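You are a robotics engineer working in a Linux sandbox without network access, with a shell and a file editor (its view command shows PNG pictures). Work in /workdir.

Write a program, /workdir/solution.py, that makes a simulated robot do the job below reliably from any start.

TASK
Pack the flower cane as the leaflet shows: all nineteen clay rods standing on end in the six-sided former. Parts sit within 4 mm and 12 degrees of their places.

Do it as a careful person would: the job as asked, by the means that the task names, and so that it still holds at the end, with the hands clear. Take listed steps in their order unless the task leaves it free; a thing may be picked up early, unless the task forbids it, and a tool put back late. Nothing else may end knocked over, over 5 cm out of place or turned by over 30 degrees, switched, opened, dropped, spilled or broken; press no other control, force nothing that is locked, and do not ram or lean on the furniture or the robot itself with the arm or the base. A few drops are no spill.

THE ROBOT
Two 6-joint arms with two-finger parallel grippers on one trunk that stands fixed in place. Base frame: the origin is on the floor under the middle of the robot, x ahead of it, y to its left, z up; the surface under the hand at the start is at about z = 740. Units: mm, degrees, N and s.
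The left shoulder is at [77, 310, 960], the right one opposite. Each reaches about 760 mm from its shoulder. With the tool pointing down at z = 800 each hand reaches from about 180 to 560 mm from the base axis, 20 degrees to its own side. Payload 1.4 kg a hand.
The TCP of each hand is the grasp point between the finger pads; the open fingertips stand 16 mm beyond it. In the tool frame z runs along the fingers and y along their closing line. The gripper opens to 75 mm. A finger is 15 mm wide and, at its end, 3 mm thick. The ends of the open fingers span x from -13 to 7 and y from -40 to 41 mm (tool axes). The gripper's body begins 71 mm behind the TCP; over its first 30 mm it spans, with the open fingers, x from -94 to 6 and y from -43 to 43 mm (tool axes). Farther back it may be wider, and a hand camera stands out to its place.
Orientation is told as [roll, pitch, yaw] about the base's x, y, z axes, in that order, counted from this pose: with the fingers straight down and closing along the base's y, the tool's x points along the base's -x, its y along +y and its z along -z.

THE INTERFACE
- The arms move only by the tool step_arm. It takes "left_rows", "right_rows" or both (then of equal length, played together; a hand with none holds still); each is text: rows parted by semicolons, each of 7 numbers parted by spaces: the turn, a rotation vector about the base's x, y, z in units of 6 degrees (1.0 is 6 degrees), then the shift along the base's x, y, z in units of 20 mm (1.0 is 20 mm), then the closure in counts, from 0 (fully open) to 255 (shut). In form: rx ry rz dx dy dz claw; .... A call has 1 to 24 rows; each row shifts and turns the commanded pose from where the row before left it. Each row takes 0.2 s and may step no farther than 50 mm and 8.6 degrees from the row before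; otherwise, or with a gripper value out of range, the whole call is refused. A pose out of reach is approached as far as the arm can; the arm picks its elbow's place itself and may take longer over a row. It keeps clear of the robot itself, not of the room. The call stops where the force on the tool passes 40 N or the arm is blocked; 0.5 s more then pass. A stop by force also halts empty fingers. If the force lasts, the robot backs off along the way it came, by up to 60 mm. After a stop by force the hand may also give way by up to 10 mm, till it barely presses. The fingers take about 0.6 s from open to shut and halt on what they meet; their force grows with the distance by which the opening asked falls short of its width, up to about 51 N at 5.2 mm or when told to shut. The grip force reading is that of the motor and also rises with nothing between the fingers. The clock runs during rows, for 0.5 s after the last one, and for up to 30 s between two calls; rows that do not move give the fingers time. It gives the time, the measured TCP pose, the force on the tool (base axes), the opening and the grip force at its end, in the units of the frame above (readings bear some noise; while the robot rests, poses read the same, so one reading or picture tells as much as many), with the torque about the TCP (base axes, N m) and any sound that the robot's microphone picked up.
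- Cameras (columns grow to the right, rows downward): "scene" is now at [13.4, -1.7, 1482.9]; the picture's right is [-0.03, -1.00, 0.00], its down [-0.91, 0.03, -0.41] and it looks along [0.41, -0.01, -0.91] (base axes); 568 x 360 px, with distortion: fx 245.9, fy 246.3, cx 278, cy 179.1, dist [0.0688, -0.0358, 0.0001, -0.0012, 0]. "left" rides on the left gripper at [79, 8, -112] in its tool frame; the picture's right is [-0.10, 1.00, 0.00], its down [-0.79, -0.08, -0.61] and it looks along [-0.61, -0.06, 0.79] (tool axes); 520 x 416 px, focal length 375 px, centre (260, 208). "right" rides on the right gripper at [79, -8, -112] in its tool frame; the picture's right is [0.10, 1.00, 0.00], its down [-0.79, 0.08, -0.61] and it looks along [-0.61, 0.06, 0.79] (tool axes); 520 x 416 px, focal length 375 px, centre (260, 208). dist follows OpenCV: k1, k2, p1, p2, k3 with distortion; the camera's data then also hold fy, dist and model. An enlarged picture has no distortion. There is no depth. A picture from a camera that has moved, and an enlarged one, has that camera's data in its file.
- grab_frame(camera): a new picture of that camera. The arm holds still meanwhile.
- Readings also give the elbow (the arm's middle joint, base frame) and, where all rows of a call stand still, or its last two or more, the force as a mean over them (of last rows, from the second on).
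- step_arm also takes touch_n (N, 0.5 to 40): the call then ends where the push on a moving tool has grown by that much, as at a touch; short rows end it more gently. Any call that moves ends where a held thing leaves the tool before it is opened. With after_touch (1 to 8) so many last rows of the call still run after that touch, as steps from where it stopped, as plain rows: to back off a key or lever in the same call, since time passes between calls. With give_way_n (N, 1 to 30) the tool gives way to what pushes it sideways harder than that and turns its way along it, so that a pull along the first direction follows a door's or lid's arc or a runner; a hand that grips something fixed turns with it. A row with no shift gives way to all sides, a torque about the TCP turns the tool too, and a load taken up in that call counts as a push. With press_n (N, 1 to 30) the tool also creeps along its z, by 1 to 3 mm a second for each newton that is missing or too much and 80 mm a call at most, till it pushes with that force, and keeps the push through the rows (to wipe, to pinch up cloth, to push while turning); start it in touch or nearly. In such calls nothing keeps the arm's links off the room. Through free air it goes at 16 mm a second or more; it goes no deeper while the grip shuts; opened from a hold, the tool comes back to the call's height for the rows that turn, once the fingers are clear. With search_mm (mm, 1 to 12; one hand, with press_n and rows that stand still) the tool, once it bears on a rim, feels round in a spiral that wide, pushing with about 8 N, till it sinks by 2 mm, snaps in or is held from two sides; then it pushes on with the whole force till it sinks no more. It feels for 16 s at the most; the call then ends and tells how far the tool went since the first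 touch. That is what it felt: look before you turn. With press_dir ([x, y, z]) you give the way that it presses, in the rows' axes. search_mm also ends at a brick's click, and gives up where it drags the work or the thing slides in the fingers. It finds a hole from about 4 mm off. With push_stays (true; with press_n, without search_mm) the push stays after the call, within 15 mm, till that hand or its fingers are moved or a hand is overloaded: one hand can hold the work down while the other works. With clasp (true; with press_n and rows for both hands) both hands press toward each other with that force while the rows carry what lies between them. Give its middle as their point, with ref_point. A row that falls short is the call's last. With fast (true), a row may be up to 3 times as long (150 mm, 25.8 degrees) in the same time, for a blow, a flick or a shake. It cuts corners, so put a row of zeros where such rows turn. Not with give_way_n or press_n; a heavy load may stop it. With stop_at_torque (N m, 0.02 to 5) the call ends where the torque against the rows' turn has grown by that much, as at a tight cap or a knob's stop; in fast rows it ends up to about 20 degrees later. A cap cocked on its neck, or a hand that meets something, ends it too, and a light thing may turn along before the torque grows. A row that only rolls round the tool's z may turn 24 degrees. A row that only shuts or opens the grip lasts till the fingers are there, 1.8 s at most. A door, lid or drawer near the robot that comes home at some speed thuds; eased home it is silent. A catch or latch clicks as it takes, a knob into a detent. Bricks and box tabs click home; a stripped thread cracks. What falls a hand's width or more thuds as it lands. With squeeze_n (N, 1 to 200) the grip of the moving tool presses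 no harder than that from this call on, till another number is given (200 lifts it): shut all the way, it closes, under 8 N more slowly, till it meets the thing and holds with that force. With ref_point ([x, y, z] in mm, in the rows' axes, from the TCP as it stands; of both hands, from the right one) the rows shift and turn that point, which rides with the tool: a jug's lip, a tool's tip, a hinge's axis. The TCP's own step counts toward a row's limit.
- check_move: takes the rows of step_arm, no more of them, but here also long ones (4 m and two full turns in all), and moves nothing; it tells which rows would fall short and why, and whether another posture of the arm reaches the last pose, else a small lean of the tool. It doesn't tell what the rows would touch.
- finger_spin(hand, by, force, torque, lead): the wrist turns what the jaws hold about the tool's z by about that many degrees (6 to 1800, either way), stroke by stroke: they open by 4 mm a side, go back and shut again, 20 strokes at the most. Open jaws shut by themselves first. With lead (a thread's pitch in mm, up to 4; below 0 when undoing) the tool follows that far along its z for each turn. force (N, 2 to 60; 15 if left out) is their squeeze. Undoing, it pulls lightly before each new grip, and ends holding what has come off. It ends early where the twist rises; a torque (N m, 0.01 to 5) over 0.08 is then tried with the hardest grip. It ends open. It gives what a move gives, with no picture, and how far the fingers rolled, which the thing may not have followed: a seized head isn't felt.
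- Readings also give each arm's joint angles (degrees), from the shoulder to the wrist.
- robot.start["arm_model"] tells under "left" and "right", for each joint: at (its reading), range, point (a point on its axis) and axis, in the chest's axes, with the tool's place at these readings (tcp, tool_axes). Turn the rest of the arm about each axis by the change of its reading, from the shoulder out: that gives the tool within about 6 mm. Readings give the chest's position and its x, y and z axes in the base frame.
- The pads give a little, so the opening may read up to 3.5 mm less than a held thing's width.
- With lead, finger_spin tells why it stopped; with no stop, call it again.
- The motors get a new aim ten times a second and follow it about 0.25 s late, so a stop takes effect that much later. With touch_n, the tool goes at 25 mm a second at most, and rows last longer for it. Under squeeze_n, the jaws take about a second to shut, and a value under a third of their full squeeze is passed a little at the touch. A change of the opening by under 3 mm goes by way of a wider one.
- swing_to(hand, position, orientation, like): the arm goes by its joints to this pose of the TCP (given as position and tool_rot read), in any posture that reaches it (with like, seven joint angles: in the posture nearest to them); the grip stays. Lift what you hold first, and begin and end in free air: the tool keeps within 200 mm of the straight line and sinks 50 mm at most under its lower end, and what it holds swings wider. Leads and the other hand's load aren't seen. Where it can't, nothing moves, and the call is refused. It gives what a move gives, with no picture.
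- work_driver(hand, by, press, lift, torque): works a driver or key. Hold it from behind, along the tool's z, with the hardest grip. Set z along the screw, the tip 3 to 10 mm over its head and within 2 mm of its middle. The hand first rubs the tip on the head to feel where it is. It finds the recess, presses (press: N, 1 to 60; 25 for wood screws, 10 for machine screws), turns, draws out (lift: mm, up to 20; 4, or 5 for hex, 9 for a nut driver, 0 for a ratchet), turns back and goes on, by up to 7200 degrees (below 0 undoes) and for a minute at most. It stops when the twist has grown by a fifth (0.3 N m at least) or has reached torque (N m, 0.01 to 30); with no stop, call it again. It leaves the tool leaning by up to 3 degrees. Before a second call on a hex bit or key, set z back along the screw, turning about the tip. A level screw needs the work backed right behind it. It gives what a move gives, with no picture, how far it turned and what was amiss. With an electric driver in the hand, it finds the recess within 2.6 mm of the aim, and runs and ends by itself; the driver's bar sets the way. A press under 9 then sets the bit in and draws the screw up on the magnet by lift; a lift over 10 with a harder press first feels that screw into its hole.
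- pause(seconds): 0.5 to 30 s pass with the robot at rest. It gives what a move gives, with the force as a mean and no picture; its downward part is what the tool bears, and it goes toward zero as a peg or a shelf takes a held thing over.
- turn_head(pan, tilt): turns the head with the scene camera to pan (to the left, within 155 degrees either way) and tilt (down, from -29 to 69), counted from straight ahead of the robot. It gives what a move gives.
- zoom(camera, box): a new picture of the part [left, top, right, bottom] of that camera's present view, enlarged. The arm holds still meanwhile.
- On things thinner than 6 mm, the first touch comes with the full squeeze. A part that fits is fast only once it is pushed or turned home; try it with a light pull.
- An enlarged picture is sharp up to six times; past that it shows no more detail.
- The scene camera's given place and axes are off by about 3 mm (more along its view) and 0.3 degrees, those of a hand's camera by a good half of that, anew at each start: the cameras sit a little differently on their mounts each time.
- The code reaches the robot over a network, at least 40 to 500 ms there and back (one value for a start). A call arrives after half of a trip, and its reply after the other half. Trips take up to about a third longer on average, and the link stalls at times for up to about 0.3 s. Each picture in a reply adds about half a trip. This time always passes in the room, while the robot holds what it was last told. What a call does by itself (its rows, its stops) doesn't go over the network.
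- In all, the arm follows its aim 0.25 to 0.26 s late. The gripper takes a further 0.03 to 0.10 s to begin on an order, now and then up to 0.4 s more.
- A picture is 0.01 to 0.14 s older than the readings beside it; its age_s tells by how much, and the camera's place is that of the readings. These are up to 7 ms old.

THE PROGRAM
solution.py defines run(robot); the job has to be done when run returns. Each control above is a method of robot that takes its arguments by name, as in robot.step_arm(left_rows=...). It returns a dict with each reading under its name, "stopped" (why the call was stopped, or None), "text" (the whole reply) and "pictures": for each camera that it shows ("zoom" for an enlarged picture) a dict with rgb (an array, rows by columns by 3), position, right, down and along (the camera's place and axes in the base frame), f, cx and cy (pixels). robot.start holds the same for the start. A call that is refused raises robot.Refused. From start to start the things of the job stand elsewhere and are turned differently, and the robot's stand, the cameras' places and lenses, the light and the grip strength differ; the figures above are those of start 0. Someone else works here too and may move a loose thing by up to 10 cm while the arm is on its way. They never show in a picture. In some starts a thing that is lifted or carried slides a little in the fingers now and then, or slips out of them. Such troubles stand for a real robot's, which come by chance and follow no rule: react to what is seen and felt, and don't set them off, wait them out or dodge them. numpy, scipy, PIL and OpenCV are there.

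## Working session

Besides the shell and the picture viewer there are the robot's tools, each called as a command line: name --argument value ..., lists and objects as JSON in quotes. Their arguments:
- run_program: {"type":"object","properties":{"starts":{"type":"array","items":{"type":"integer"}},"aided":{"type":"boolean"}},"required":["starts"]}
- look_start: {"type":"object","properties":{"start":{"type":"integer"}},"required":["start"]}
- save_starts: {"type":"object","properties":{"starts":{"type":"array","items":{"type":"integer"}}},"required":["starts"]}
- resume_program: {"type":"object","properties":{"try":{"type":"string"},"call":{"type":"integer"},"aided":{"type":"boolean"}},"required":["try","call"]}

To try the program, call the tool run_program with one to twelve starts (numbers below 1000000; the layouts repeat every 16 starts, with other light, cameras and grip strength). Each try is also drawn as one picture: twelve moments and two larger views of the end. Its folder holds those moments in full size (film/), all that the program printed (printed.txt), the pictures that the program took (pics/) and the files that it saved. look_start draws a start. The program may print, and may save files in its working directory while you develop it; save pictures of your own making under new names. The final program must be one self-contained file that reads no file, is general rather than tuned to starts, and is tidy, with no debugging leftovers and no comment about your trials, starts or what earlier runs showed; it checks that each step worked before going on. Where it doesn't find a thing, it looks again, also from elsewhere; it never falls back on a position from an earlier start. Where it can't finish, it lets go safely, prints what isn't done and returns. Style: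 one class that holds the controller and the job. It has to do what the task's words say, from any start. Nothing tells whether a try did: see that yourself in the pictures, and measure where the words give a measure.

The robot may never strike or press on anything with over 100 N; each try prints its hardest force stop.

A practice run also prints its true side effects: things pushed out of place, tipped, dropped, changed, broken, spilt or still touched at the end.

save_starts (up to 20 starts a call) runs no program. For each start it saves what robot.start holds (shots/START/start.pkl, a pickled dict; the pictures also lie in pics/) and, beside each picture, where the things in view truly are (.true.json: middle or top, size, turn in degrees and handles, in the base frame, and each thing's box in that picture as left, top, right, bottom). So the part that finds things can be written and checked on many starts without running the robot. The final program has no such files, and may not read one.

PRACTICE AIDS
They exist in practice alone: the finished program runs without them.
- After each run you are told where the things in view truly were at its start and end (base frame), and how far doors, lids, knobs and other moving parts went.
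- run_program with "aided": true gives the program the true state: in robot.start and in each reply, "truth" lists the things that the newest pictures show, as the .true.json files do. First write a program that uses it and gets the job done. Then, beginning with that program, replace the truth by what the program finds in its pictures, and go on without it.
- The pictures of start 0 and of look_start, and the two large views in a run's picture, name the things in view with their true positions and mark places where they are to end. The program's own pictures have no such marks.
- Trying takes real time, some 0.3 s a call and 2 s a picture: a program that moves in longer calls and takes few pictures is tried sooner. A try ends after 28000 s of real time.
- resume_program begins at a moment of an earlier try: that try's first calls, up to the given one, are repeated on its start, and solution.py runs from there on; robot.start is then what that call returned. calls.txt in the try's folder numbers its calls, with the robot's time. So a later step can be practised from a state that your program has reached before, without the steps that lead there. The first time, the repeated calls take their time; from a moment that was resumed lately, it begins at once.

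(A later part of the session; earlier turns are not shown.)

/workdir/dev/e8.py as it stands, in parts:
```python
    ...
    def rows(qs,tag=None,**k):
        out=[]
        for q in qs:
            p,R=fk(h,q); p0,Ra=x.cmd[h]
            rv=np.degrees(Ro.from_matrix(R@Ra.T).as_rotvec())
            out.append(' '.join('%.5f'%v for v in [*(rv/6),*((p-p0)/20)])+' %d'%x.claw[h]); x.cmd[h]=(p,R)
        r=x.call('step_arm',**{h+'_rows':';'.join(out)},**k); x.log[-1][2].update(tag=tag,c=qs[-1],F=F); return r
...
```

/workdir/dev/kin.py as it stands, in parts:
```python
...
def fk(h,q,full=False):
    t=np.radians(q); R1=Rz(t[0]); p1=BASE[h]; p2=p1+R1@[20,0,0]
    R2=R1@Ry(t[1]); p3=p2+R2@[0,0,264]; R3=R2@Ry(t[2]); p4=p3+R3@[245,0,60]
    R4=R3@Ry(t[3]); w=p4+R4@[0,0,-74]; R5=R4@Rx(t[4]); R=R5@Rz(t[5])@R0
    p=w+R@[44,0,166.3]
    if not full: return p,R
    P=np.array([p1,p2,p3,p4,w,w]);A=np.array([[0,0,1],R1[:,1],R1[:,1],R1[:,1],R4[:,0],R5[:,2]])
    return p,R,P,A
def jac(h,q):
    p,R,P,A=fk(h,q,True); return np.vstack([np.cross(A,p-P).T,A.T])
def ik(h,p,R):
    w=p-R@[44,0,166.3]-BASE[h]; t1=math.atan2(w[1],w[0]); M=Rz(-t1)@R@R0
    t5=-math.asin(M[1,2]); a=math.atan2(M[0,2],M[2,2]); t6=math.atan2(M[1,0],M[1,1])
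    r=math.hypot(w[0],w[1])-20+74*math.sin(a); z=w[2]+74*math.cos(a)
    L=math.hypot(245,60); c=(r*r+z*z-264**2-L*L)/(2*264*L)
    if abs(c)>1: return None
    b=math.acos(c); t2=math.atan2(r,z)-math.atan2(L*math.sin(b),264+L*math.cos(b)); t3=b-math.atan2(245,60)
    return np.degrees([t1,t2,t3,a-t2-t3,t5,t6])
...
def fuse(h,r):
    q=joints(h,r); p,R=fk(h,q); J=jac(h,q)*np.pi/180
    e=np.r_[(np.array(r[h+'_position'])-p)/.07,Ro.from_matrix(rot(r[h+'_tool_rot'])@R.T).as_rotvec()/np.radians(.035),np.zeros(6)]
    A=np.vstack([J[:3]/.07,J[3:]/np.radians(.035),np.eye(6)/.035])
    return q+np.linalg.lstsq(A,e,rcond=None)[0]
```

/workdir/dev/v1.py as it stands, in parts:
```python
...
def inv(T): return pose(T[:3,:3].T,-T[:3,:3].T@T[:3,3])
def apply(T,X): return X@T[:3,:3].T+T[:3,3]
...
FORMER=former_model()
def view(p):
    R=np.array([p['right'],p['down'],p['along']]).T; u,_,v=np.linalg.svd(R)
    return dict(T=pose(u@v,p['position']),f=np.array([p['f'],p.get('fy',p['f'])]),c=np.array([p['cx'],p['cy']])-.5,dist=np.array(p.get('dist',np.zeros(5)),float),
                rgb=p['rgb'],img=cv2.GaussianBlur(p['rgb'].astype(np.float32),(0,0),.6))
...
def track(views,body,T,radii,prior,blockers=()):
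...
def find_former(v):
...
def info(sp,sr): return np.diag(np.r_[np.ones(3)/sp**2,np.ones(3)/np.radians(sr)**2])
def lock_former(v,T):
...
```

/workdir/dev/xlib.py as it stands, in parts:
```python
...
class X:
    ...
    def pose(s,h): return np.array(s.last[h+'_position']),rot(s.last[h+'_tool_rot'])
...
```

run_program --starts '[160,161,162]' --aided true

```text
start 160: the program ran to its end; ended at 197 s after 84 calls; force stops 0; side effects: none; picture: runs/013_start160/film.png
truly, at the start (base frame, mm): petal rod middle [451.0, 44.0, 763.0], turned -76.0 degrees; petal rod middle [429.0, 97.0, 763.0], turned -79.0 degrees; petal rod middle [407.0, 149.0, 763.0], turned -78.0 degrees; petal rod middle [520.0, 73.0, 763.0], turned -58.0 degrees; petal rod middle [498.0, 126.0, 763.0], turned -75.0 degrees; petal rod middle [476.0, 178.0, 763.0], turned -70.0 degrees; leaf rod middle [384.0, 204.0, 763.0], turned -79.0 degrees; leaf rod middle [453.0, 233.0, 763.0], turned -70.0 degrees; leaf rod middle [361.0, 258.0, 763.0], turned -79.0 degrees; leaf rod middle [524.0, -411.0, 763.0], turned -72.0 degrees; leaf rod middle [598.0, -401.0, 763.0], turned -84.0 degrees; leaf rod middle [365.0, -475.0, 757.0], turned 169.0 degrees; filler rod middle [500.0, -239.0, 763.0], turned -94.0 degrees; filler rod middle [508.0, -296.0, 763.0], turned -77.0 degrees; filler rod middle [516.0, -352.0, 763.0], turned -90.0 degrees; filler rod middle [580.0, -228.0, 763.0], turned -86.0 degrees
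truly, at the end (base frame, mm): petal rod middle [451.0, 44.0, 763.0], turned -76.0 degrees; petal rod middle [429.0, 97.0, 763.0], turned -79.0 degrees; petal rod middle [407.0, 149.0, 763.0], turned -78.0 degrees; petal rod middle [520.0, 73.0, 763.0], turned -58.0 degrees; petal rod middle [498.0, 126.0, 763.0], turned -75.0 degrees; petal rod middle [476.0, 178.0, 763.0], turned -70.0 degrees; leaf rod middle [384.0, 204.0, 763.0], turned -79.0 degrees; leaf rod middle [453.0, 233.0, 763.0], turned -70.0 degrees; leaf rod middle [361.0, 258.0, 763.0], turned -79.0 degrees; leaf rod middle [524.0, -411.0, 763.0], turned -72.0 degrees; leaf rod middle [598.0, -401.0, 763.0], turned -84.0 degrees; leaf rod middle [365.0, -475.0, 757.0], turned 169.0 degrees; filler rod middle [500.0, -239.0, 763.0], turned -94.0 degrees; filler rod middle [508.0, -296.0, 763.0], turned -77.0 degrees; filler rod middle [516.0, -352.0, 763.0], turned -90.0 degrees; filler rod middle [580.0, -228.0, 763.0], turned -86.0 degrees
q0 [ 22.6  44.8  -9.6 -58.7   8.8  19.4] dq [ 0.    0.89  0.84 -1.74  0.    0.  ]
time: 189.6|left_position: [167.9, 520.7, 1001.0]|left_tool_rot: [0.4, -0.4, 40.1]|left_force: [-0.5, 0.4, 0.0]|left_ft_torque: [0.02, -0.04, 0.02]|left_finger_gap: 75.0|left_grasp_force: 0.0|left_joint angles: [-60.2, 2.8, 0.0, 96.9, 79.8, 90.3, -20.0]|left_elbow: [76.2, 328.0, 1223.9]|right_positi
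after touch +80 [247.6, -202.5, 828.6] [-0.1, 0.4, 0.7]
swing [248.3, -201.8, 842.7] [-0.1, 0.5, 0.4] 192.2
again [253.0, -200.3, 793.8] [0.3, -0.5, 0.3]

start 161: the program ran to its end; ended at 189 s after 84 calls; force stops 0; side effects: none; picture: runs/013_start161/film.png
truly, at the start (base frame, mm): petal rod middle [480.0, 104.0, 763.0], turned -91.0 degrees; petal rod middle [472.0, 161.0, 763.0], turned -94.0 degrees; petal rod middle [465.0, 217.0, 763.0], turned -93.0 degrees; petal rod middle [587.0, 123.0, 763.0], turned -170.0 degrees; petal rod middle [547.0, 171.0, 763.0], turned -90.0 degrees; petal rod middle [539.0, 227.0, 763.0], turned -86.0 degrees; leaf rod middle [457.0, 276.0, 763.0], turned -94.0 degrees; leaf rod middle [531.0, 285.0, 763.0], turned -85.0 degrees; leaf rod middle [449.0, 334.0, 763.0], turned -94.0 degrees; leaf rod middle [399.0, -361.0, 763.0], turned -73.0 degrees; leaf rod middle [473.0, -352.0, 763.0], turned -85.0 degrees; leaf rod middle [382.0, -468.0, 746.0], turned -172.0 degrees; filler rod middle [361.0, -193.0, 763.0], turned -19.0 degrees; filler rod middle [385.0, -246.0, 763.0], turned -78.0 degrees; filler rod middle [413.0, -305.0, 763.0], turned -86.0 degrees; filler rod middle [485.0, -181.0, 763.0], turned -122.0 degrees
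truly, at the end (base frame, mm): petal rod middle [480.0, 104.0, 763.0], turned -91.0 degrees; petal rod middle [472.0, 161.0, 763.0], turned -94.0 degrees; petal rod middle [465.0, 217.0, 763.0], turned -93.0 degrees; petal rod middle [587.0, 123.0, 763.0], turned -170.0 degrees; petal rod middle [547.0, 171.0, 763.0], turned -90.0 degrees; petal rod middle [539.0, 227.0, 763.0], turned -86.0 degrees; leaf rod middle [457.0, 276.0, 763.0], turned -94.0 degrees; leaf rod middle [531.0, 285.0, 763.0], turned -85.0 degrees; leaf rod middle [449.0, 334.0, 763.0], turned -94.0 degrees; leaf rod middle [399.0, -361.0, 763.0], turned -73.0 degrees; leaf rod middle [473.0, -352.0, 763.0], turned -85.0 degrees; leaf rod middle [382.0, -468.0, 746.0], turned -172.0 degrees; filler rod middle [361.0, -193.0, 763.0], turned -19.0 degrees; filler rod middle [385.0, -246.0, 763.0], turned -78.0 degrees; filler rod middle [413.0, -305.0, 763.0], turned -86.0 degrees; filler rod middle [485.0, -181.0, 763.0], turned -122.0 degrees
q0 [ 30.1  41.4  -3.6 -61.3   8.8  19.5] dq [ 0.    0.96  0.81 -1.77  0.    0.  ]
right t 182.0 cmd [ 250. -200.  730.] err [ 1.5 -1.1 28.6] [1.  0.3 0.3] F [0.7, -1.0, 2.1] gap 24.7 0.0 q [22.2, 20.6, 0.0, 138.8, 20.5, 89.0, 21.8] stopped in row 10 (right hand): the force on the tool changed by as much as was asked; the commanded pose now lies on the row's line, as far along as the tool got []
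time: 182.0|left_position: [167.5, 518.8, 998.5]|left_tool_rot: [0.4, -0.4, 40.2]|left_force: [0.7, -1.5, -0.3]|left_ft_torque: [-0.01, 0.03, -0.01]|left_finger_gap: 75.0|left_grasp_force: 0.0|left_joint angles: [-60.1, 2.3, 0.0, 97.9, 79.2, 90.2, -20.0]|left_elbow: [75.2, 326.9, 1224.0]|right_posit
after touch +80 [245.7, -204.9, 833.4] [0.6, 1.1, 0.3]
swing [247.4, -200.9, 843.4] [0.5, 0.8, 0.3] 184.4
again [253.0, -199.0, 794.3] [0.7, -0.2, 0.1]

start 162: the program ran to its end; ended at 196 s after 84 calls; force stops 0; side effects: none; picture: runs/013_start162/film.png
truly, at the start (base frame, mm): petal rod middle [361.0, 76.0, 763.0], turned -124.0 degrees; petal rod middle [386.0, 127.0, 763.0], turned -127.0 degrees; petal rod middle [410.0, 179.0, 763.0], turned -126.0 degrees; petal rod middle [429.0, 44.0, 763.0], turned -106.0 degrees; petal rod middle [453.0, 95.0, 763.0], turned -123.0 degrees; petal rod middle [478.0, 147.0, 763.0], turned -118.0 degrees; leaf rod middle [435.0, 232.0, 763.0], turned -126.0 degrees; leaf rod middle [503.0, 200.0, 763.0], turned -118.0 degrees; leaf rod middle [460.0, 285.0, 763.0], turned -127.0 degrees; leaf rod middle [334.0, -375.0, 763.0], turned -53.0 degrees; leaf rod middle [400.0, -341.0, 763.0], turned -64.0 degrees; leaf rod middle [361.0, -428.0, 763.0], turned -76.0 degrees; filler rod middle [242.0, -229.0, 763.0], turned -27.0 degrees; filler rod middle [280.0, -272.0, 763.0], turned -57.0 degrees; filler rod middle [307.0, -323.0, 763.0], turned -70.0 degrees; filler rod middle [325.0, -185.0, 763.0], turned -66.0 degrees
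truly, at the end (base frame, mm): petal rod middle [361.0, 76.0, 763.0], turned -124.0 degrees; petal rod middle [386.0, 127.0, 763.0], turned -127.0 degrees; petal rod middle [410.0, 179.0, 763.0], turned -126.0 degrees; petal rod middle [429.0, 44.0, 763.0], turned -106.0 degrees; petal rod middle [453.0, 95.0, 763.0], turned -123.0 degrees; petal rod middle [478.0, 147.0, 763.0], turned -118.0 degrees; leaf rod middle [435.0, 232.0, 763.0], turned -126.0 degrees; leaf rod middle [503.0, 200.0, 763.0], turned -118.0 degrees; leaf rod middle [460.0, 285.0, 763.0], turned -127.0 degrees; leaf rod middle [334.0, -375.0, 763.0], turned -53.0 degrees; leaf rod middle [400.0, -341.0, 763.0], turned -64.0 degrees; leaf rod middle [361.0, -428.0, 763.0], turned -76.0 degrees; filler rod middle [242.0, -229.0, 763.0], turned -27.0 degrees; filler rod middle [280.0, -272.0, 763.0], turned -57.0 degrees; filler rod middle [307.0, -323.0, 763.0], turned -70.0 degrees; filler rod middle [325.0, -185.0, 763.0], turned -66.0 degrees
q0 [ 24.2  35.7   6.2 -65.4   8.9  19.6] dq [ 0.    1.06  0.78 -1.85  0.    0.  ]
right t 188.6 cmd [ 250. -200.  730.] err [ 1.3  3.  65.4] [1.  0.1 0.2] F [0.3, 0.8, 5.2] gap 25.1 0.1 q [23.1, 13.2, 0.0, 136.6, 29.9, 89.0, 22.9] stopped in row 3 (right hand): the force on the tool changed by as much as was asked; the commanded pose now lies on the row's line, as far along as the tool got []
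time: 188.6|left_position: [169.2, 521.2, 999.4]|left_tool_rot: [0.2, 0.0, 39.7]|left_force: [-0.3, -0.5, 0.2]|left_ft_torque: [0.0, 0.02, -0.03]|left_finger_gap: 74.9|left_grasp_force: 0.1|left_joint angles: [-60.0, 3.3, 0.0, 96.8, 79.8, 90.2, -20.3]|left_elbow: [78.2, 331.0, 1224.0]|right_position
after touch +80 [247.4, -197.3, 869.9] [0.8, 0.4, 0.3]
swing [248.9, -197.9, 856.6] [0.8, 0.3, 0.0] 191.2
again [249.5, -200.4, 794.9] [0.1, 0.6, 0.3]
```

```bash
cd /workdir; cat > tmp/k4.py <<'EOF'
import sys,pickle,glob,numpy as np,math
exec(open('dev/xlib.py').read());exec(open('dev/kin.py').read());exec(open('dev/v1.py').read())
np.set_printoptions(precision=2,suppress=True,linewidth=170)
h='right'
for f in sorted(glob.glob('runs/013*/log.pkl')):
    st,log=pickle.load(open(f,'rb'));print(f)
    for tag in('fast','mid','slow','lin','rest'):
        L=[l[2] for l in log if l[2].get('tag')==tag];Q=np.array([fuse(h,r) for r in L]);D=np.array([r['c'] for r in L])-Q
        J=jac(h,Q[0])*np.pi/180;print(tag,'lag',D.mean(0),'sd',D.std(0),'cart sd',(D@J[:3].T).std(0))
    for tag in('down1','down3'):
        L=[l[2] for i,l in enumerate(log) if l[2].get('tag')==tag or (l[2].get('tag')=='pre' and log[i+1][2].get('tag')==tag)];P=np.array([r[h+'_position'] for r in L]);print(tag,(P-P[0]).T.round(1).tolist())
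    E=[]
    for i,l in enumerate(log):
        if l[0]=='grab_frame' and l[1]['camera']==h:
            v=view(l[2]['pictures'][h]);T=inv(v['T'])@log[i-1][2]['F']
            T=lock_former(v,T) if not E else inv(v['T'])@E[-1]
            T,H,s,_=track([v],FORMER,T,(10,6,4,3),info(50,20));E.append(v['T']@T)
            tcp=np.array(l[2][h+'_position']);E[-1]=v['T']@T; l[2]['rel']=apply(inv(E[-1]),tcp)-apply(inv(E[0]),tcp)
    print('true-read tcp',np.array([l[2]['rel'] for l in log if 'rel' in l[2]]).T.round(2).tolist(),s)
    print([ (l[2]['time'],l[2][h+'_position'],l[2][h+'_force'],l[2]['stopped'] and 1) for l in log[-9:-4]])
EOF
python tmp/k4.py
```

```text
runs/013_start160/log.pkl
fast lag [ 0.13  1.24  0.46 -0.57 -0.54  0.74] sd [0.17 0.22 0.37 0.3  0.16 0.18] cart sd [0.65 1.24 0.97]
mid lag [ 0.26  1.24  0.73 -0.65 -0.61  0.67] sd [0.03 0.09 0.22 0.21 0.11 0.1 ] cart sd [0.78 0.5  0.91]
slow lag [ 0.32  1.35  0.68 -0.51 -0.67  0.62] sd [0.06 0.09 0.16 0.21 0.09 0.08] cart sd [0.61 0.42 0.6 ]
lin lag [ 0.44  1.65  0.16 -0.33 -0.57  0.21] sd [0.06 0.31 0.41 0.29 0.16 0.13] cart sd [0.87 0.76 1.43]
rest lag [ 0.42  1.83  0.09 -0.8  -0.47  0.1 ] sd [0. 0. 0. 0. 0. 0.] cart sd [0. 0. 0.]
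down1 [[0.0, -0.4, -0.5, -0.9, -1.1, -1.7, -1.2, -1.2, -1.2], [0.0, -0.5, -0.5, -0.3, -0.4, -0.7, -0.5, -0.2, -0.1], [0.0, -1.2, -1.5, -2.1, -3.2, -5.5, -5.6, -6.6, -7.7]]
down3 [[0.0, 0.7, 1.1, 1.5, 1.7, 1.3, 1.3, 0.9, 0.6], [0.0, 0.8, 1.0, 1.0, 1.4, 1.4, 1.4, 1.4, 1.6], [0.0, -2.0, -5.0, -7.7, -10.1, -13.4, -17.8, -19.8, -22.7]]Traceback (most recent call last):
  File "/workdir/tmp/k4.py", line 18, in <module>
    tcp=np.array(l[2][h+'_position']);E[-1]=v['T']@T; l[2]['rel']=apply(inv(E[-1]),tcp)-apply(inv(E[0]),tcp)
                 ~~~~^^^^^^^^^^^^^^^
KeyError: 'right_position'
```

```bash
cd /workdir; sed -i "s/tcp=np.array(l\[2\]\[h+'_position'\])/tcp=np.array(log[i-1][2][h+'_position'])/" tmp/k4.py; python tmp/k4.py 2>&1 | cut -c1-420
```

```text
runs/013_start160/log.pkl
fast lag [ 0.13  1.24  0.46 -0.57 -0.54  0.74] sd [0.17 0.22 0.37 0.3  0.16 0.18] cart sd [0.65 1.24 0.97]
mid lag [ 0.26  1.24  0.73 -0.65 -0.61  0.67] sd [0.03 0.09 0.22 0.21 0.11 0.1 ] cart sd [0.78 0.5  0.91]
slow lag [ 0.32  1.35  0.68 -0.51 -0.67  0.62] sd [0.06 0.09 0.16 0.21 0.09 0.08] cart sd [0.61 0.42 0.6 ]
lin lag [ 0.44  1.65  0.16 -0.33 -0.57  0.21] sd [0.06 0.31 0.41 0.29 0.16 0.13] cart sd [0.87 0.76 1.43]
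rest lag [ 0.42  1.83  0.09 -0.8  -0.47  0.1 ] sd [0. 0. 0. 0. 0. 0.] cart sd [0. 0. 0.]
down1 [[0.0, -0.4, -0.5, -0.9, -1.1, -1.7, -1.2, -1.2, -1.2], [0.0, -0.5, -0.5, -0.3, -0.4, -0.7, -0.5, -0.2, -0.1], [0.0, -1.2, -1.5, -2.1, -3.2, -5.5, -5.6, -6.6, -7.7]]
down3 [[0.0, 0.7, 1.1, 1.5, 1.7, 1.3, 1.3, 0.9, 0.6], [0.0, 0.8, 1.0, 1.0, 1.4, 1.4, 1.4, 1.4, 1.6], [0.0, -2.0, -5.0, -7.7, -10.1, -13.4, -17.8, -19.8, -22.7]]
true-read tcp [[0.0, 0.21, 0.09, 0.59, 0.09, 0.32, -0.24, 0.2, -0.28, -0.16], [0.0, -0.48, -0.28, -0.05, -0.05, -0.04, 0.06, 0.04, 0.21, -0.17], [0.0, -0.05, -0.01, 0.15, 0.05, 0.61, 0.38, 0.25, 0.43, 0.06]] 0.8564593301435407
[(183.0, [513.5, -99.1, 792.5], [-0.3, 0.0, 1.5], None), (185.2, [310.2, -196.3, 898.2], [1.5, 0.6, 1.2], None), (187.2, [250.7, -201.4, 794.7], [-0.7, -0.3, 0.6], None), (189.6, [253.2, -200.1, 759.6], [-0.6, -1.2, 1.3], None), (191.2, [247.6, -202.5, 828.6], [-0.7, -0.5, -0.5], None)]
runs/013_start161/log.pkl
fast lag [ 0.26  1.07  0.53 -0.87 -0.54  0.61] sd [0.16 0.18 0.19 0.23 0.16 0.16] cart sd [0.89 1.01 1.11]
mid lag [ 0.37  1.12  0.81 -0.9  -0.62  0.55] sd [0.08 0.23 0.3  0.28 0.09 0.08] cart sd [0.96 0.81 1.17]
slow lag [ 0.36  1.21  0.59 -0.9  -0.53  0.51] sd [0.08 0.1  0.28 0.29 0.13 0.11] cart sd [0.56 0.82 0.92]
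lin lag [ 0.46  1.28  0.89 -1.45 -0.63  0.15] sd [0.05 0.18 0.27 0.35 0.07 0.13] cart sd [0.88 0.56 1.3 ]
rest lag [ 0.4   1.27  1.19 -1.9  -0.61  0.06] sd [0. 0. 0. 0. 0. 0.] cart sd [0. 0. 0.]
down1 [[0.0, 0.5, -0.1, 0.1, 0.2, 0.2, 0.5, 0.4, 0.3], [0.0, 0.3, 0.1, 0.3, 0.5, 0.5, 0.8, 0.8, 1.1], [0.0, -2.1, -3.2, -3.7, -4.8, -6.1, -7.7, -7.9, -9.5]]
down3 [[0.0, 1.0, 1.6, 1.3, 0.4, 0.4, 0.4, -0.5, 0.4], [0.0, 0.7, 0.7, 0.7, -0.2, 0.2, 0.0, -0.2, 0.6], [0.0, -2.7, -5.6, -7.9, -11.6, -13.9, -16.8, -22.1, -23.7]]
true-read tcp [[0.0, 0.09, -0.11, -0.21, -0.44, -0.03, 0.01, -0.06, -0.4, 0.06], [0.0, 0.42, 0.55, 0.52, 0.39, 0.33, 0.19, -0.19, 0.05, 0.16], [0.0, 0.53, 0.39, 0.26, 0.15, 0.15, -0.06, 0.06, -0.12, 0.22]] 0.865
[(174.8, [468.9, -49.4, 792.3], [-0.2, 0.5, 0.8], None), (177.2, [304.6, -196.1, 901.0], [1.5, 1.2, -0.1], None), (179.1, [252.3, -201.3, 795.6], [-0.2, -1.4, 2.3], None), (182.0, [251.5, -201.1, 758.6], [0.7, -1.0, 2.1], 1), (183.5, [245.7, -204.9, 833.4], [-0.4, -0.3, -1.3], None)]
runs/013_start162/log.pkl
fast lag [ 0.28  0.88  0.64 -0.82 -0.65  0.75] sd [0.09 0.05 0.16 0.2  0.13 0.11] cart sd [0.51 0.51 0.63]
mid lag [ 0.25  0.98  0.74 -0.65 -0.52  0.86] sd [0.04 0.12 0.22 0.2  0.09 0.08] cart sd [0.38 0.27 0.26]
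slow lag [ 0.32  0.95  0.77 -0.74 -0.67  0.79] sd [0.06 0.07 0.16 0.18 0.09 0.11] cart sd [0.76 0.32 0.68]
lin lag [ 0.2   0.93  0.98 -1.02 -0.85  0.75] sd [0.06 0.08 0.16 0.26 0.19 0.12] cart sd [0.5  0.42 0.63]
rest lag [ 0.22  0.95  1.19 -1.34 -1.1   0.73] sd [0. 0. 0. 0. 0. 0.] cart sd [0. 0. 0.]
down1 [[0.0, -0.1, -0.5, 0.3, 0.1, -0.2, -0.4, 0.2, 0.4], [0.0, -0.4, -0.3, 0.4, 0.4, 0.2, -0.1, 0.3, 0.5], [0.0, -1.3, -2.5, -3.2, -3.4, -5.2, -6.5, -7.1, -7.3]]
down3 [[0.0, -0.1, 0.3, -0.2, -0.1, -0.5, -0.1, 0.1, 0.0], [0.0, -0.2, 0.3, 0.5, 0.3, 0.3, 0.5, 0.7, 0.9], [0.0, -3.0, -6.1, -8.8, -12.3, -16.1, -18.9, -21.6, -24.3]]
true-read tcp [[0.0, -0.0, 0.0, 0.08, 0.19, -0.13, -0.3, -0.22, 0.0, -0.32], [0.0, -0.0, 0.24, 0.29, 0.32, 0.38, 0.37, 0.24, 0.56, 0.15], [0.0, 0.07, -0.1, -0.02, 0.4, 0.23, 0.01, 0.07, 0.22, 0.14]] 0.8429951690821256
[(182.9, [467.5, -101.3, 791.2], [0.8, 0.0, 1.5], None), (185.1, [310.5, -190.7, 897.5], [1.9, 0.5, -0.9], None), (187.1, [251.7, -196.9, 795.4], [0.3, -1.1, 1.5], None), (188.6, [251.3, -197.0, 795.4], [0.3, 0.8, 5.2], 1), (190.2, [247.4, -197.3, 869.9], [-1.1, -0.7, -1.9], None)]
```

```bash
cd /workdir; cat > tmp/k5.py <<'EOF'
import sys,pickle,glob,numpy as np,math
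exec(open('dev/xlib.py').read());exec(open('dev/kin.py').read());exec(open('dev/v1.py').read())
np.set_printoptions(precision=2,suppress=True,linewidth=170)
h='right'
st,log=pickle.load(open('runs/008_start10/log.pkl','rb'))
F=find_former(view(st['pictures']['scene']))[1];E=None;rows=[]
for i,l in enumerate(log):
    if l[0]=='grab_frame':
        v=view(l[2]['pictures'][h]);T=inv(v['T'])@(F if E is None else E)
        if E is None: T=lock_former(v,T)
        T,H,s,_=track([v],FORMER,T,(16,10,6,4,3),info(50,20));E=v['T']@T
        q=fuse(h,log[i-1][2]);c=ik(h,*log[i-1][3][h]);p,R=fk(h,q);M=inv(pose(R,p))@v['T']
        if not rows: E0=E
        W=E0@inv(T)@inv(M)
        rows.append((q,c,ik(h,W[:3,3],W[:3,:3]),s))
q0,c0,t0,_=rows[0]
for q,c,t,s in rows: print('c-q',c-q,' q',q-q0,' t-q',t-q,round(s,2))
EOF
python tmp/k5.py | cut -c1-150
```

```text
c-q [ 0.16  1.12 -0.63  0.3  -0.69 -0.72]  q [0. 0. 0. 0. 0. 0.]  t-q [ 0. -0.  0. -0. -0. -0.] 0.97
c-q [ 0.24  1.19 -0.44  0.17 -0.27 -0.18]  q [ 0.1   0.45 -0.71  0.66  0.01 -0.11]  t-q [-0.05  0.08 -0.13  0.07 -0.07 -0.04] 0.96
c-q [ 0.23  1.67 -0.95  0.72  0.07  0.21]  q [ 0.29  0.49 -0.72  0.62  0.12 -0.05]  t-q [-0.09  0.1  -0.15  0.08 -0.14 -0.08] 0.97
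c-q [ 0.28  1.2  -0.56  0.34  0.46  0.61]  q [ 0.42  1.48 -1.63  1.52  0.17 -0.01]  t-q [-0.11  0.04 -0.07  0.08 -0.23 -0.14] 0.95
c-q [ 0.32  1.01 -0.42  0.22  0.65  0.58]  q [ 0.56  2.19 -2.3   2.17  0.42  0.46]  t-q [-0.15 -0.03  0.18 -0.08 -0.34 -0.11] 0.94
c-q [ 0.26  1.43 -0.81  0.68  0.73  0.69]  q [ 0.8   2.29 -2.42  2.22  0.78  0.79]  t-q [-0.13 -0.12  0.28 -0.1  -0.33 -0.1 ] 0.94
c-q [ 0.11  0.86 -0.32  0.1   0.33  0.23]  q [ 0.77  2.34 -2.39  2.28  0.74  0.8 ]  t-q [-0.08 -0.01  0.13 -0.   -0.29 -0.09] 0.95
c-q [ 0.03  0.39 -0.13 -0.23 -0.07 -0.15]  q [ 0.67  2.28 -2.06  2.09  0.69  0.75]  t-q [ 0.05 -0.04  0.27 -0.13 -0.28 -0.03] 0.93
c-q [-0.12 -0.17  0.4  -0.75 -0.39 -0.51]  q [ 0.64  2.33 -2.08  2.1   0.58  0.67]  t-q [ 0.1  -0.12  0.34 -0.11 -0.2   0.02] 0.93
c-q [-0.13 -0.62  0.55 -0.63 -0.76 -0.64]  q [ 0.47  2.26 -1.71  1.45  0.51  0.35]  t-q [ 0.21 -0.09  0.35 -0.12 -0.12  0.02] 0.93
c-q [-0.29 -1.04  0.29 -0.54 -0.4  -0.49]  q [ 0.45  2.16 -0.92  0.85 -0.29 -0.23]  t-q [ 0.2   0.04  0.09  0.03 -0.06  0.  ] 0.92
c-q [-0.39 -1.45 -0.2  -0.17 -0.52 -0.52]  q [ 0.37  2.05  0.09 -0.04 -0.61 -0.64]  t-q [0.14 0.11 0.06 0.04 0.01 0.08] 0.88
c-q [-0.42 -1.9   0.33 -0.67 -0.3  -0.39]  q [ 0.22  1.98  0.08 -0.06 -1.27 -1.21]  t-q [ 0.17  0.1   0.09 -0.07 -0.03  0.06] 0.91
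c-q [-0.48 -1.66  0.26 -0.44 -0.5  -0.45]  q [ 0.1   1.22  0.67 -0.82 -1.51 -1.6 ]  t-q [ 0.21  0.11  0.04 -0.1   0.03  0.06] 0.93
c-q [-0.49 -1.65  0.08 -0.39 -0.34 -0.43]  q [-0.07  0.68  1.37 -1.38 -2.12 -2.05]  t-q [ 0.22  0.08  0.12 -0.2   0.09  0.04] 0.94
c-q [-0.31 -1.67  0.46 -0.67 -0.4  -0.7 ]  q [-0.43  0.18  1.5  -1.63 -2.5  -2.22]  t-q [ 0.21  0.21 -0.13 -0.11  0.06  0.06] 0.95
c-q [-0.19 -1.14 -0.04 -0.04 -0.05 -0.23]  q [-0.37  0.18  1.49 -1.74 -2.41 -2.25]  t-q [ 0.08  0.2  -0.21 -0.01  0.08  0.06] 0.95
c-q [-0.13 -0.66 -0.43  0.41  0.39  0.22]  q [-0.25  0.21  1.36 -1.66 -2.41 -2.26]  t-q [ 0.04  0.14 -0.11 -0.12 -0.03 -0.  ] 0.96
c-q [-0.03 -0.14 -0.68  0.59  0.72  0.55]  q [-0.17  0.21  1.08 -1.32 -2.3  -2.15]  t-q [-0.06  0.12 -0.18 -0.07 -0.12 -0.04] 0.95
c-q [ 0.12  0.28 -0.41  0.15  0.63  0.76]  q [-0.14  0.32  0.3  -0.37 -1.77 -1.92]  t-q [-0.06  0.09 -0.07 -0.12 -0.19 -0.11] 0.95
c-q [ 0.25  0.77 -0.84  0.42  0.73  0.72]  q [-0.09  0.35  0.2  -0.12 -1.42 -1.45]  t-q [-0.07  0.1  -0.17 -0.03 -0.22 -0.12] 0.96
c-q [ 0.37  1.24 -1.23  0.91  0.62  0.75]  q [-0.03  0.4   0.08 -0.08 -0.88 -1.03]  t-q [-0.08  0.02 -0.01 -0.09 -0.22 -0.13] 0.96
c-q [ 0.26  1.47 -1.15  0.82  0.6   0.59]  q [ 0.27  0.68 -0.52  0.53 -0.42 -0.43]  t-q [-0.09  0.01  0.02 -0.05 -0.26 -0.09] 0.96
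c-q [ 0.25  1.04 -0.44  0.35  0.71  0.63]  q [ 0.45  1.64 -1.76  1.51 -0.08 -0.03]  t-q [-0.11  0.04 -0.06  0.03 -0.29 -0.15] 0.95
c-q [ 0.36  1.52 -0.88  0.86  0.47  0.65]  q [ 0.52  1.68 -1.83  1.52  0.6   0.38]  t-q [-0.13 -0.04  0.1  -0.01 -0.25 -0.12] 0.95
c-q [ 0.23  1.15 -0.73  0.45  0.82  0.7 ]  q [ 0.83  2.56 -2.5   2.45  0.68  0.78]  t-q [-0.16 -0.16  0.4  -0.2  -0.38 -0.05] 0.93
c-q [-0.01  0.12  0.29 -0.53  0.03 -0.13]  q [ 0.71  2.56 -2.48  2.4   0.6   0.73]  t-q [ 0.02 -0.17  0.43 -0.17 -0.26 -0.03] 0.93
c-q [-0.19 -0.84  0.85 -0.95 -0.57 -0.71]  q [ 0.53  2.48 -2.    1.77  0.31  0.43]  t-q [ 0.17 -0.02  0.2  -0.04 -0.09  0.07] 0.93
c-q [-0.1  -0.69 -0.34 -0.06 -0.17 -0.09]  q [ 0.35  1.71  0.16  0.44 -0.89 -0.38]  t-q [ 0.11 -0.02  0.24 -0.19 -0.2  -0.01] 0.92
c-q [ 0.13 -0.01 -0.53  0.08 -0.04 -0.02]  q [ 0.95  1.79 -0.6  -0.66 -1.09 -0.67]  t-q [-0.1  -0.14  0.43 -0.26  0.01 -0.02] 0.95
c-q [-0.14 -0.35 -0.61  0.29 -0.06 -0.11]  q [-1.32  1.32 -0.9  -0.5  -1.01 -0.84]  t-q [ 0.22  0.5  -0.85  0.35 -0.08 -0.06] 0.95
c-q [ 0.05  0.47 -0.42  0.11 -0.09  0.28]  q [ 0.4   1.38 -0.31  1.15 -1.07 -0.75]  t-q [-0.04 -0.07  0.23 -0.22 -0.19 -0.06] 0.95
c-q [ 0.07 -0.15  0.08 -0.28  0.1   0.19]  q [ 0.73  1.33 -1.23 -0.07 -1.11 -0.76]  t-q [ 0.01 -0.08  0.33 -0.24 -0.09 -0.11] 0.96
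c-q [-0.05 -0.33 -0.2   0.14  0.17  0.09]  q [-0.49  1.3  -0.55  0.55 -0.71 -0.56]  t-q [ 0.19  0.19 -0.26  0.07 -0.29 -0.01] 0.93
c-q [ 0.   -0.1  -0.27 -0.13  0.13  0.04]  q [-0.3   1.13  0.18  1.48 -1.71  0.29]  t-q [ 0.04  0.28 -0.49  0.16 -0.28 -0.05] 0.91
c-q [ 0.05 -0.58  0.69 -0.43 -0.07 -0.21]  q [ 1.05  2.24 -1.14  0.52  0.4   0.86]  t-q [ 0.01 -0.2   0.53 -0.18 -0.14 -0.01] 0.94
c-q [ 0.11 -0.39  0.68 -0.46  0.1  -0.1 ]  q [ 1.31  2.43 -1.06 -0.08 -0.8  -0.16]  t-q [ 0.03 -0.34  0.83 -0.42 -0.14  0.  ] 0.94
c-q [ 0.16 -0.43  0.76 -0.36 -0.12 -0.29]  q [-0.9   1.82 -1.09  1.16 -1.4  -0.9 ]  t-q [ 0.07  0.51 -0.94  0.45 -0.15  0.  ] 0.93
c-q [-0.02 -0.55  1.   -0.8   0.07 -0.16]  q [-0.12  0.85 -0.42  0.76 -0.53 -0.74]  t-q [ 0.01  0.21 -0.33  0.15 -0.13 -0.03] 0.94
c-q [ 0.15 -0.74  1.01 -0.78 -0.03 -0.33]  q [ 1.12  2.78 -1.21 -0.46 -0.63  0.08]  t-q [-0.01 -0.2   0.61 -0.31 -0.06 -0.01] 0.94
```

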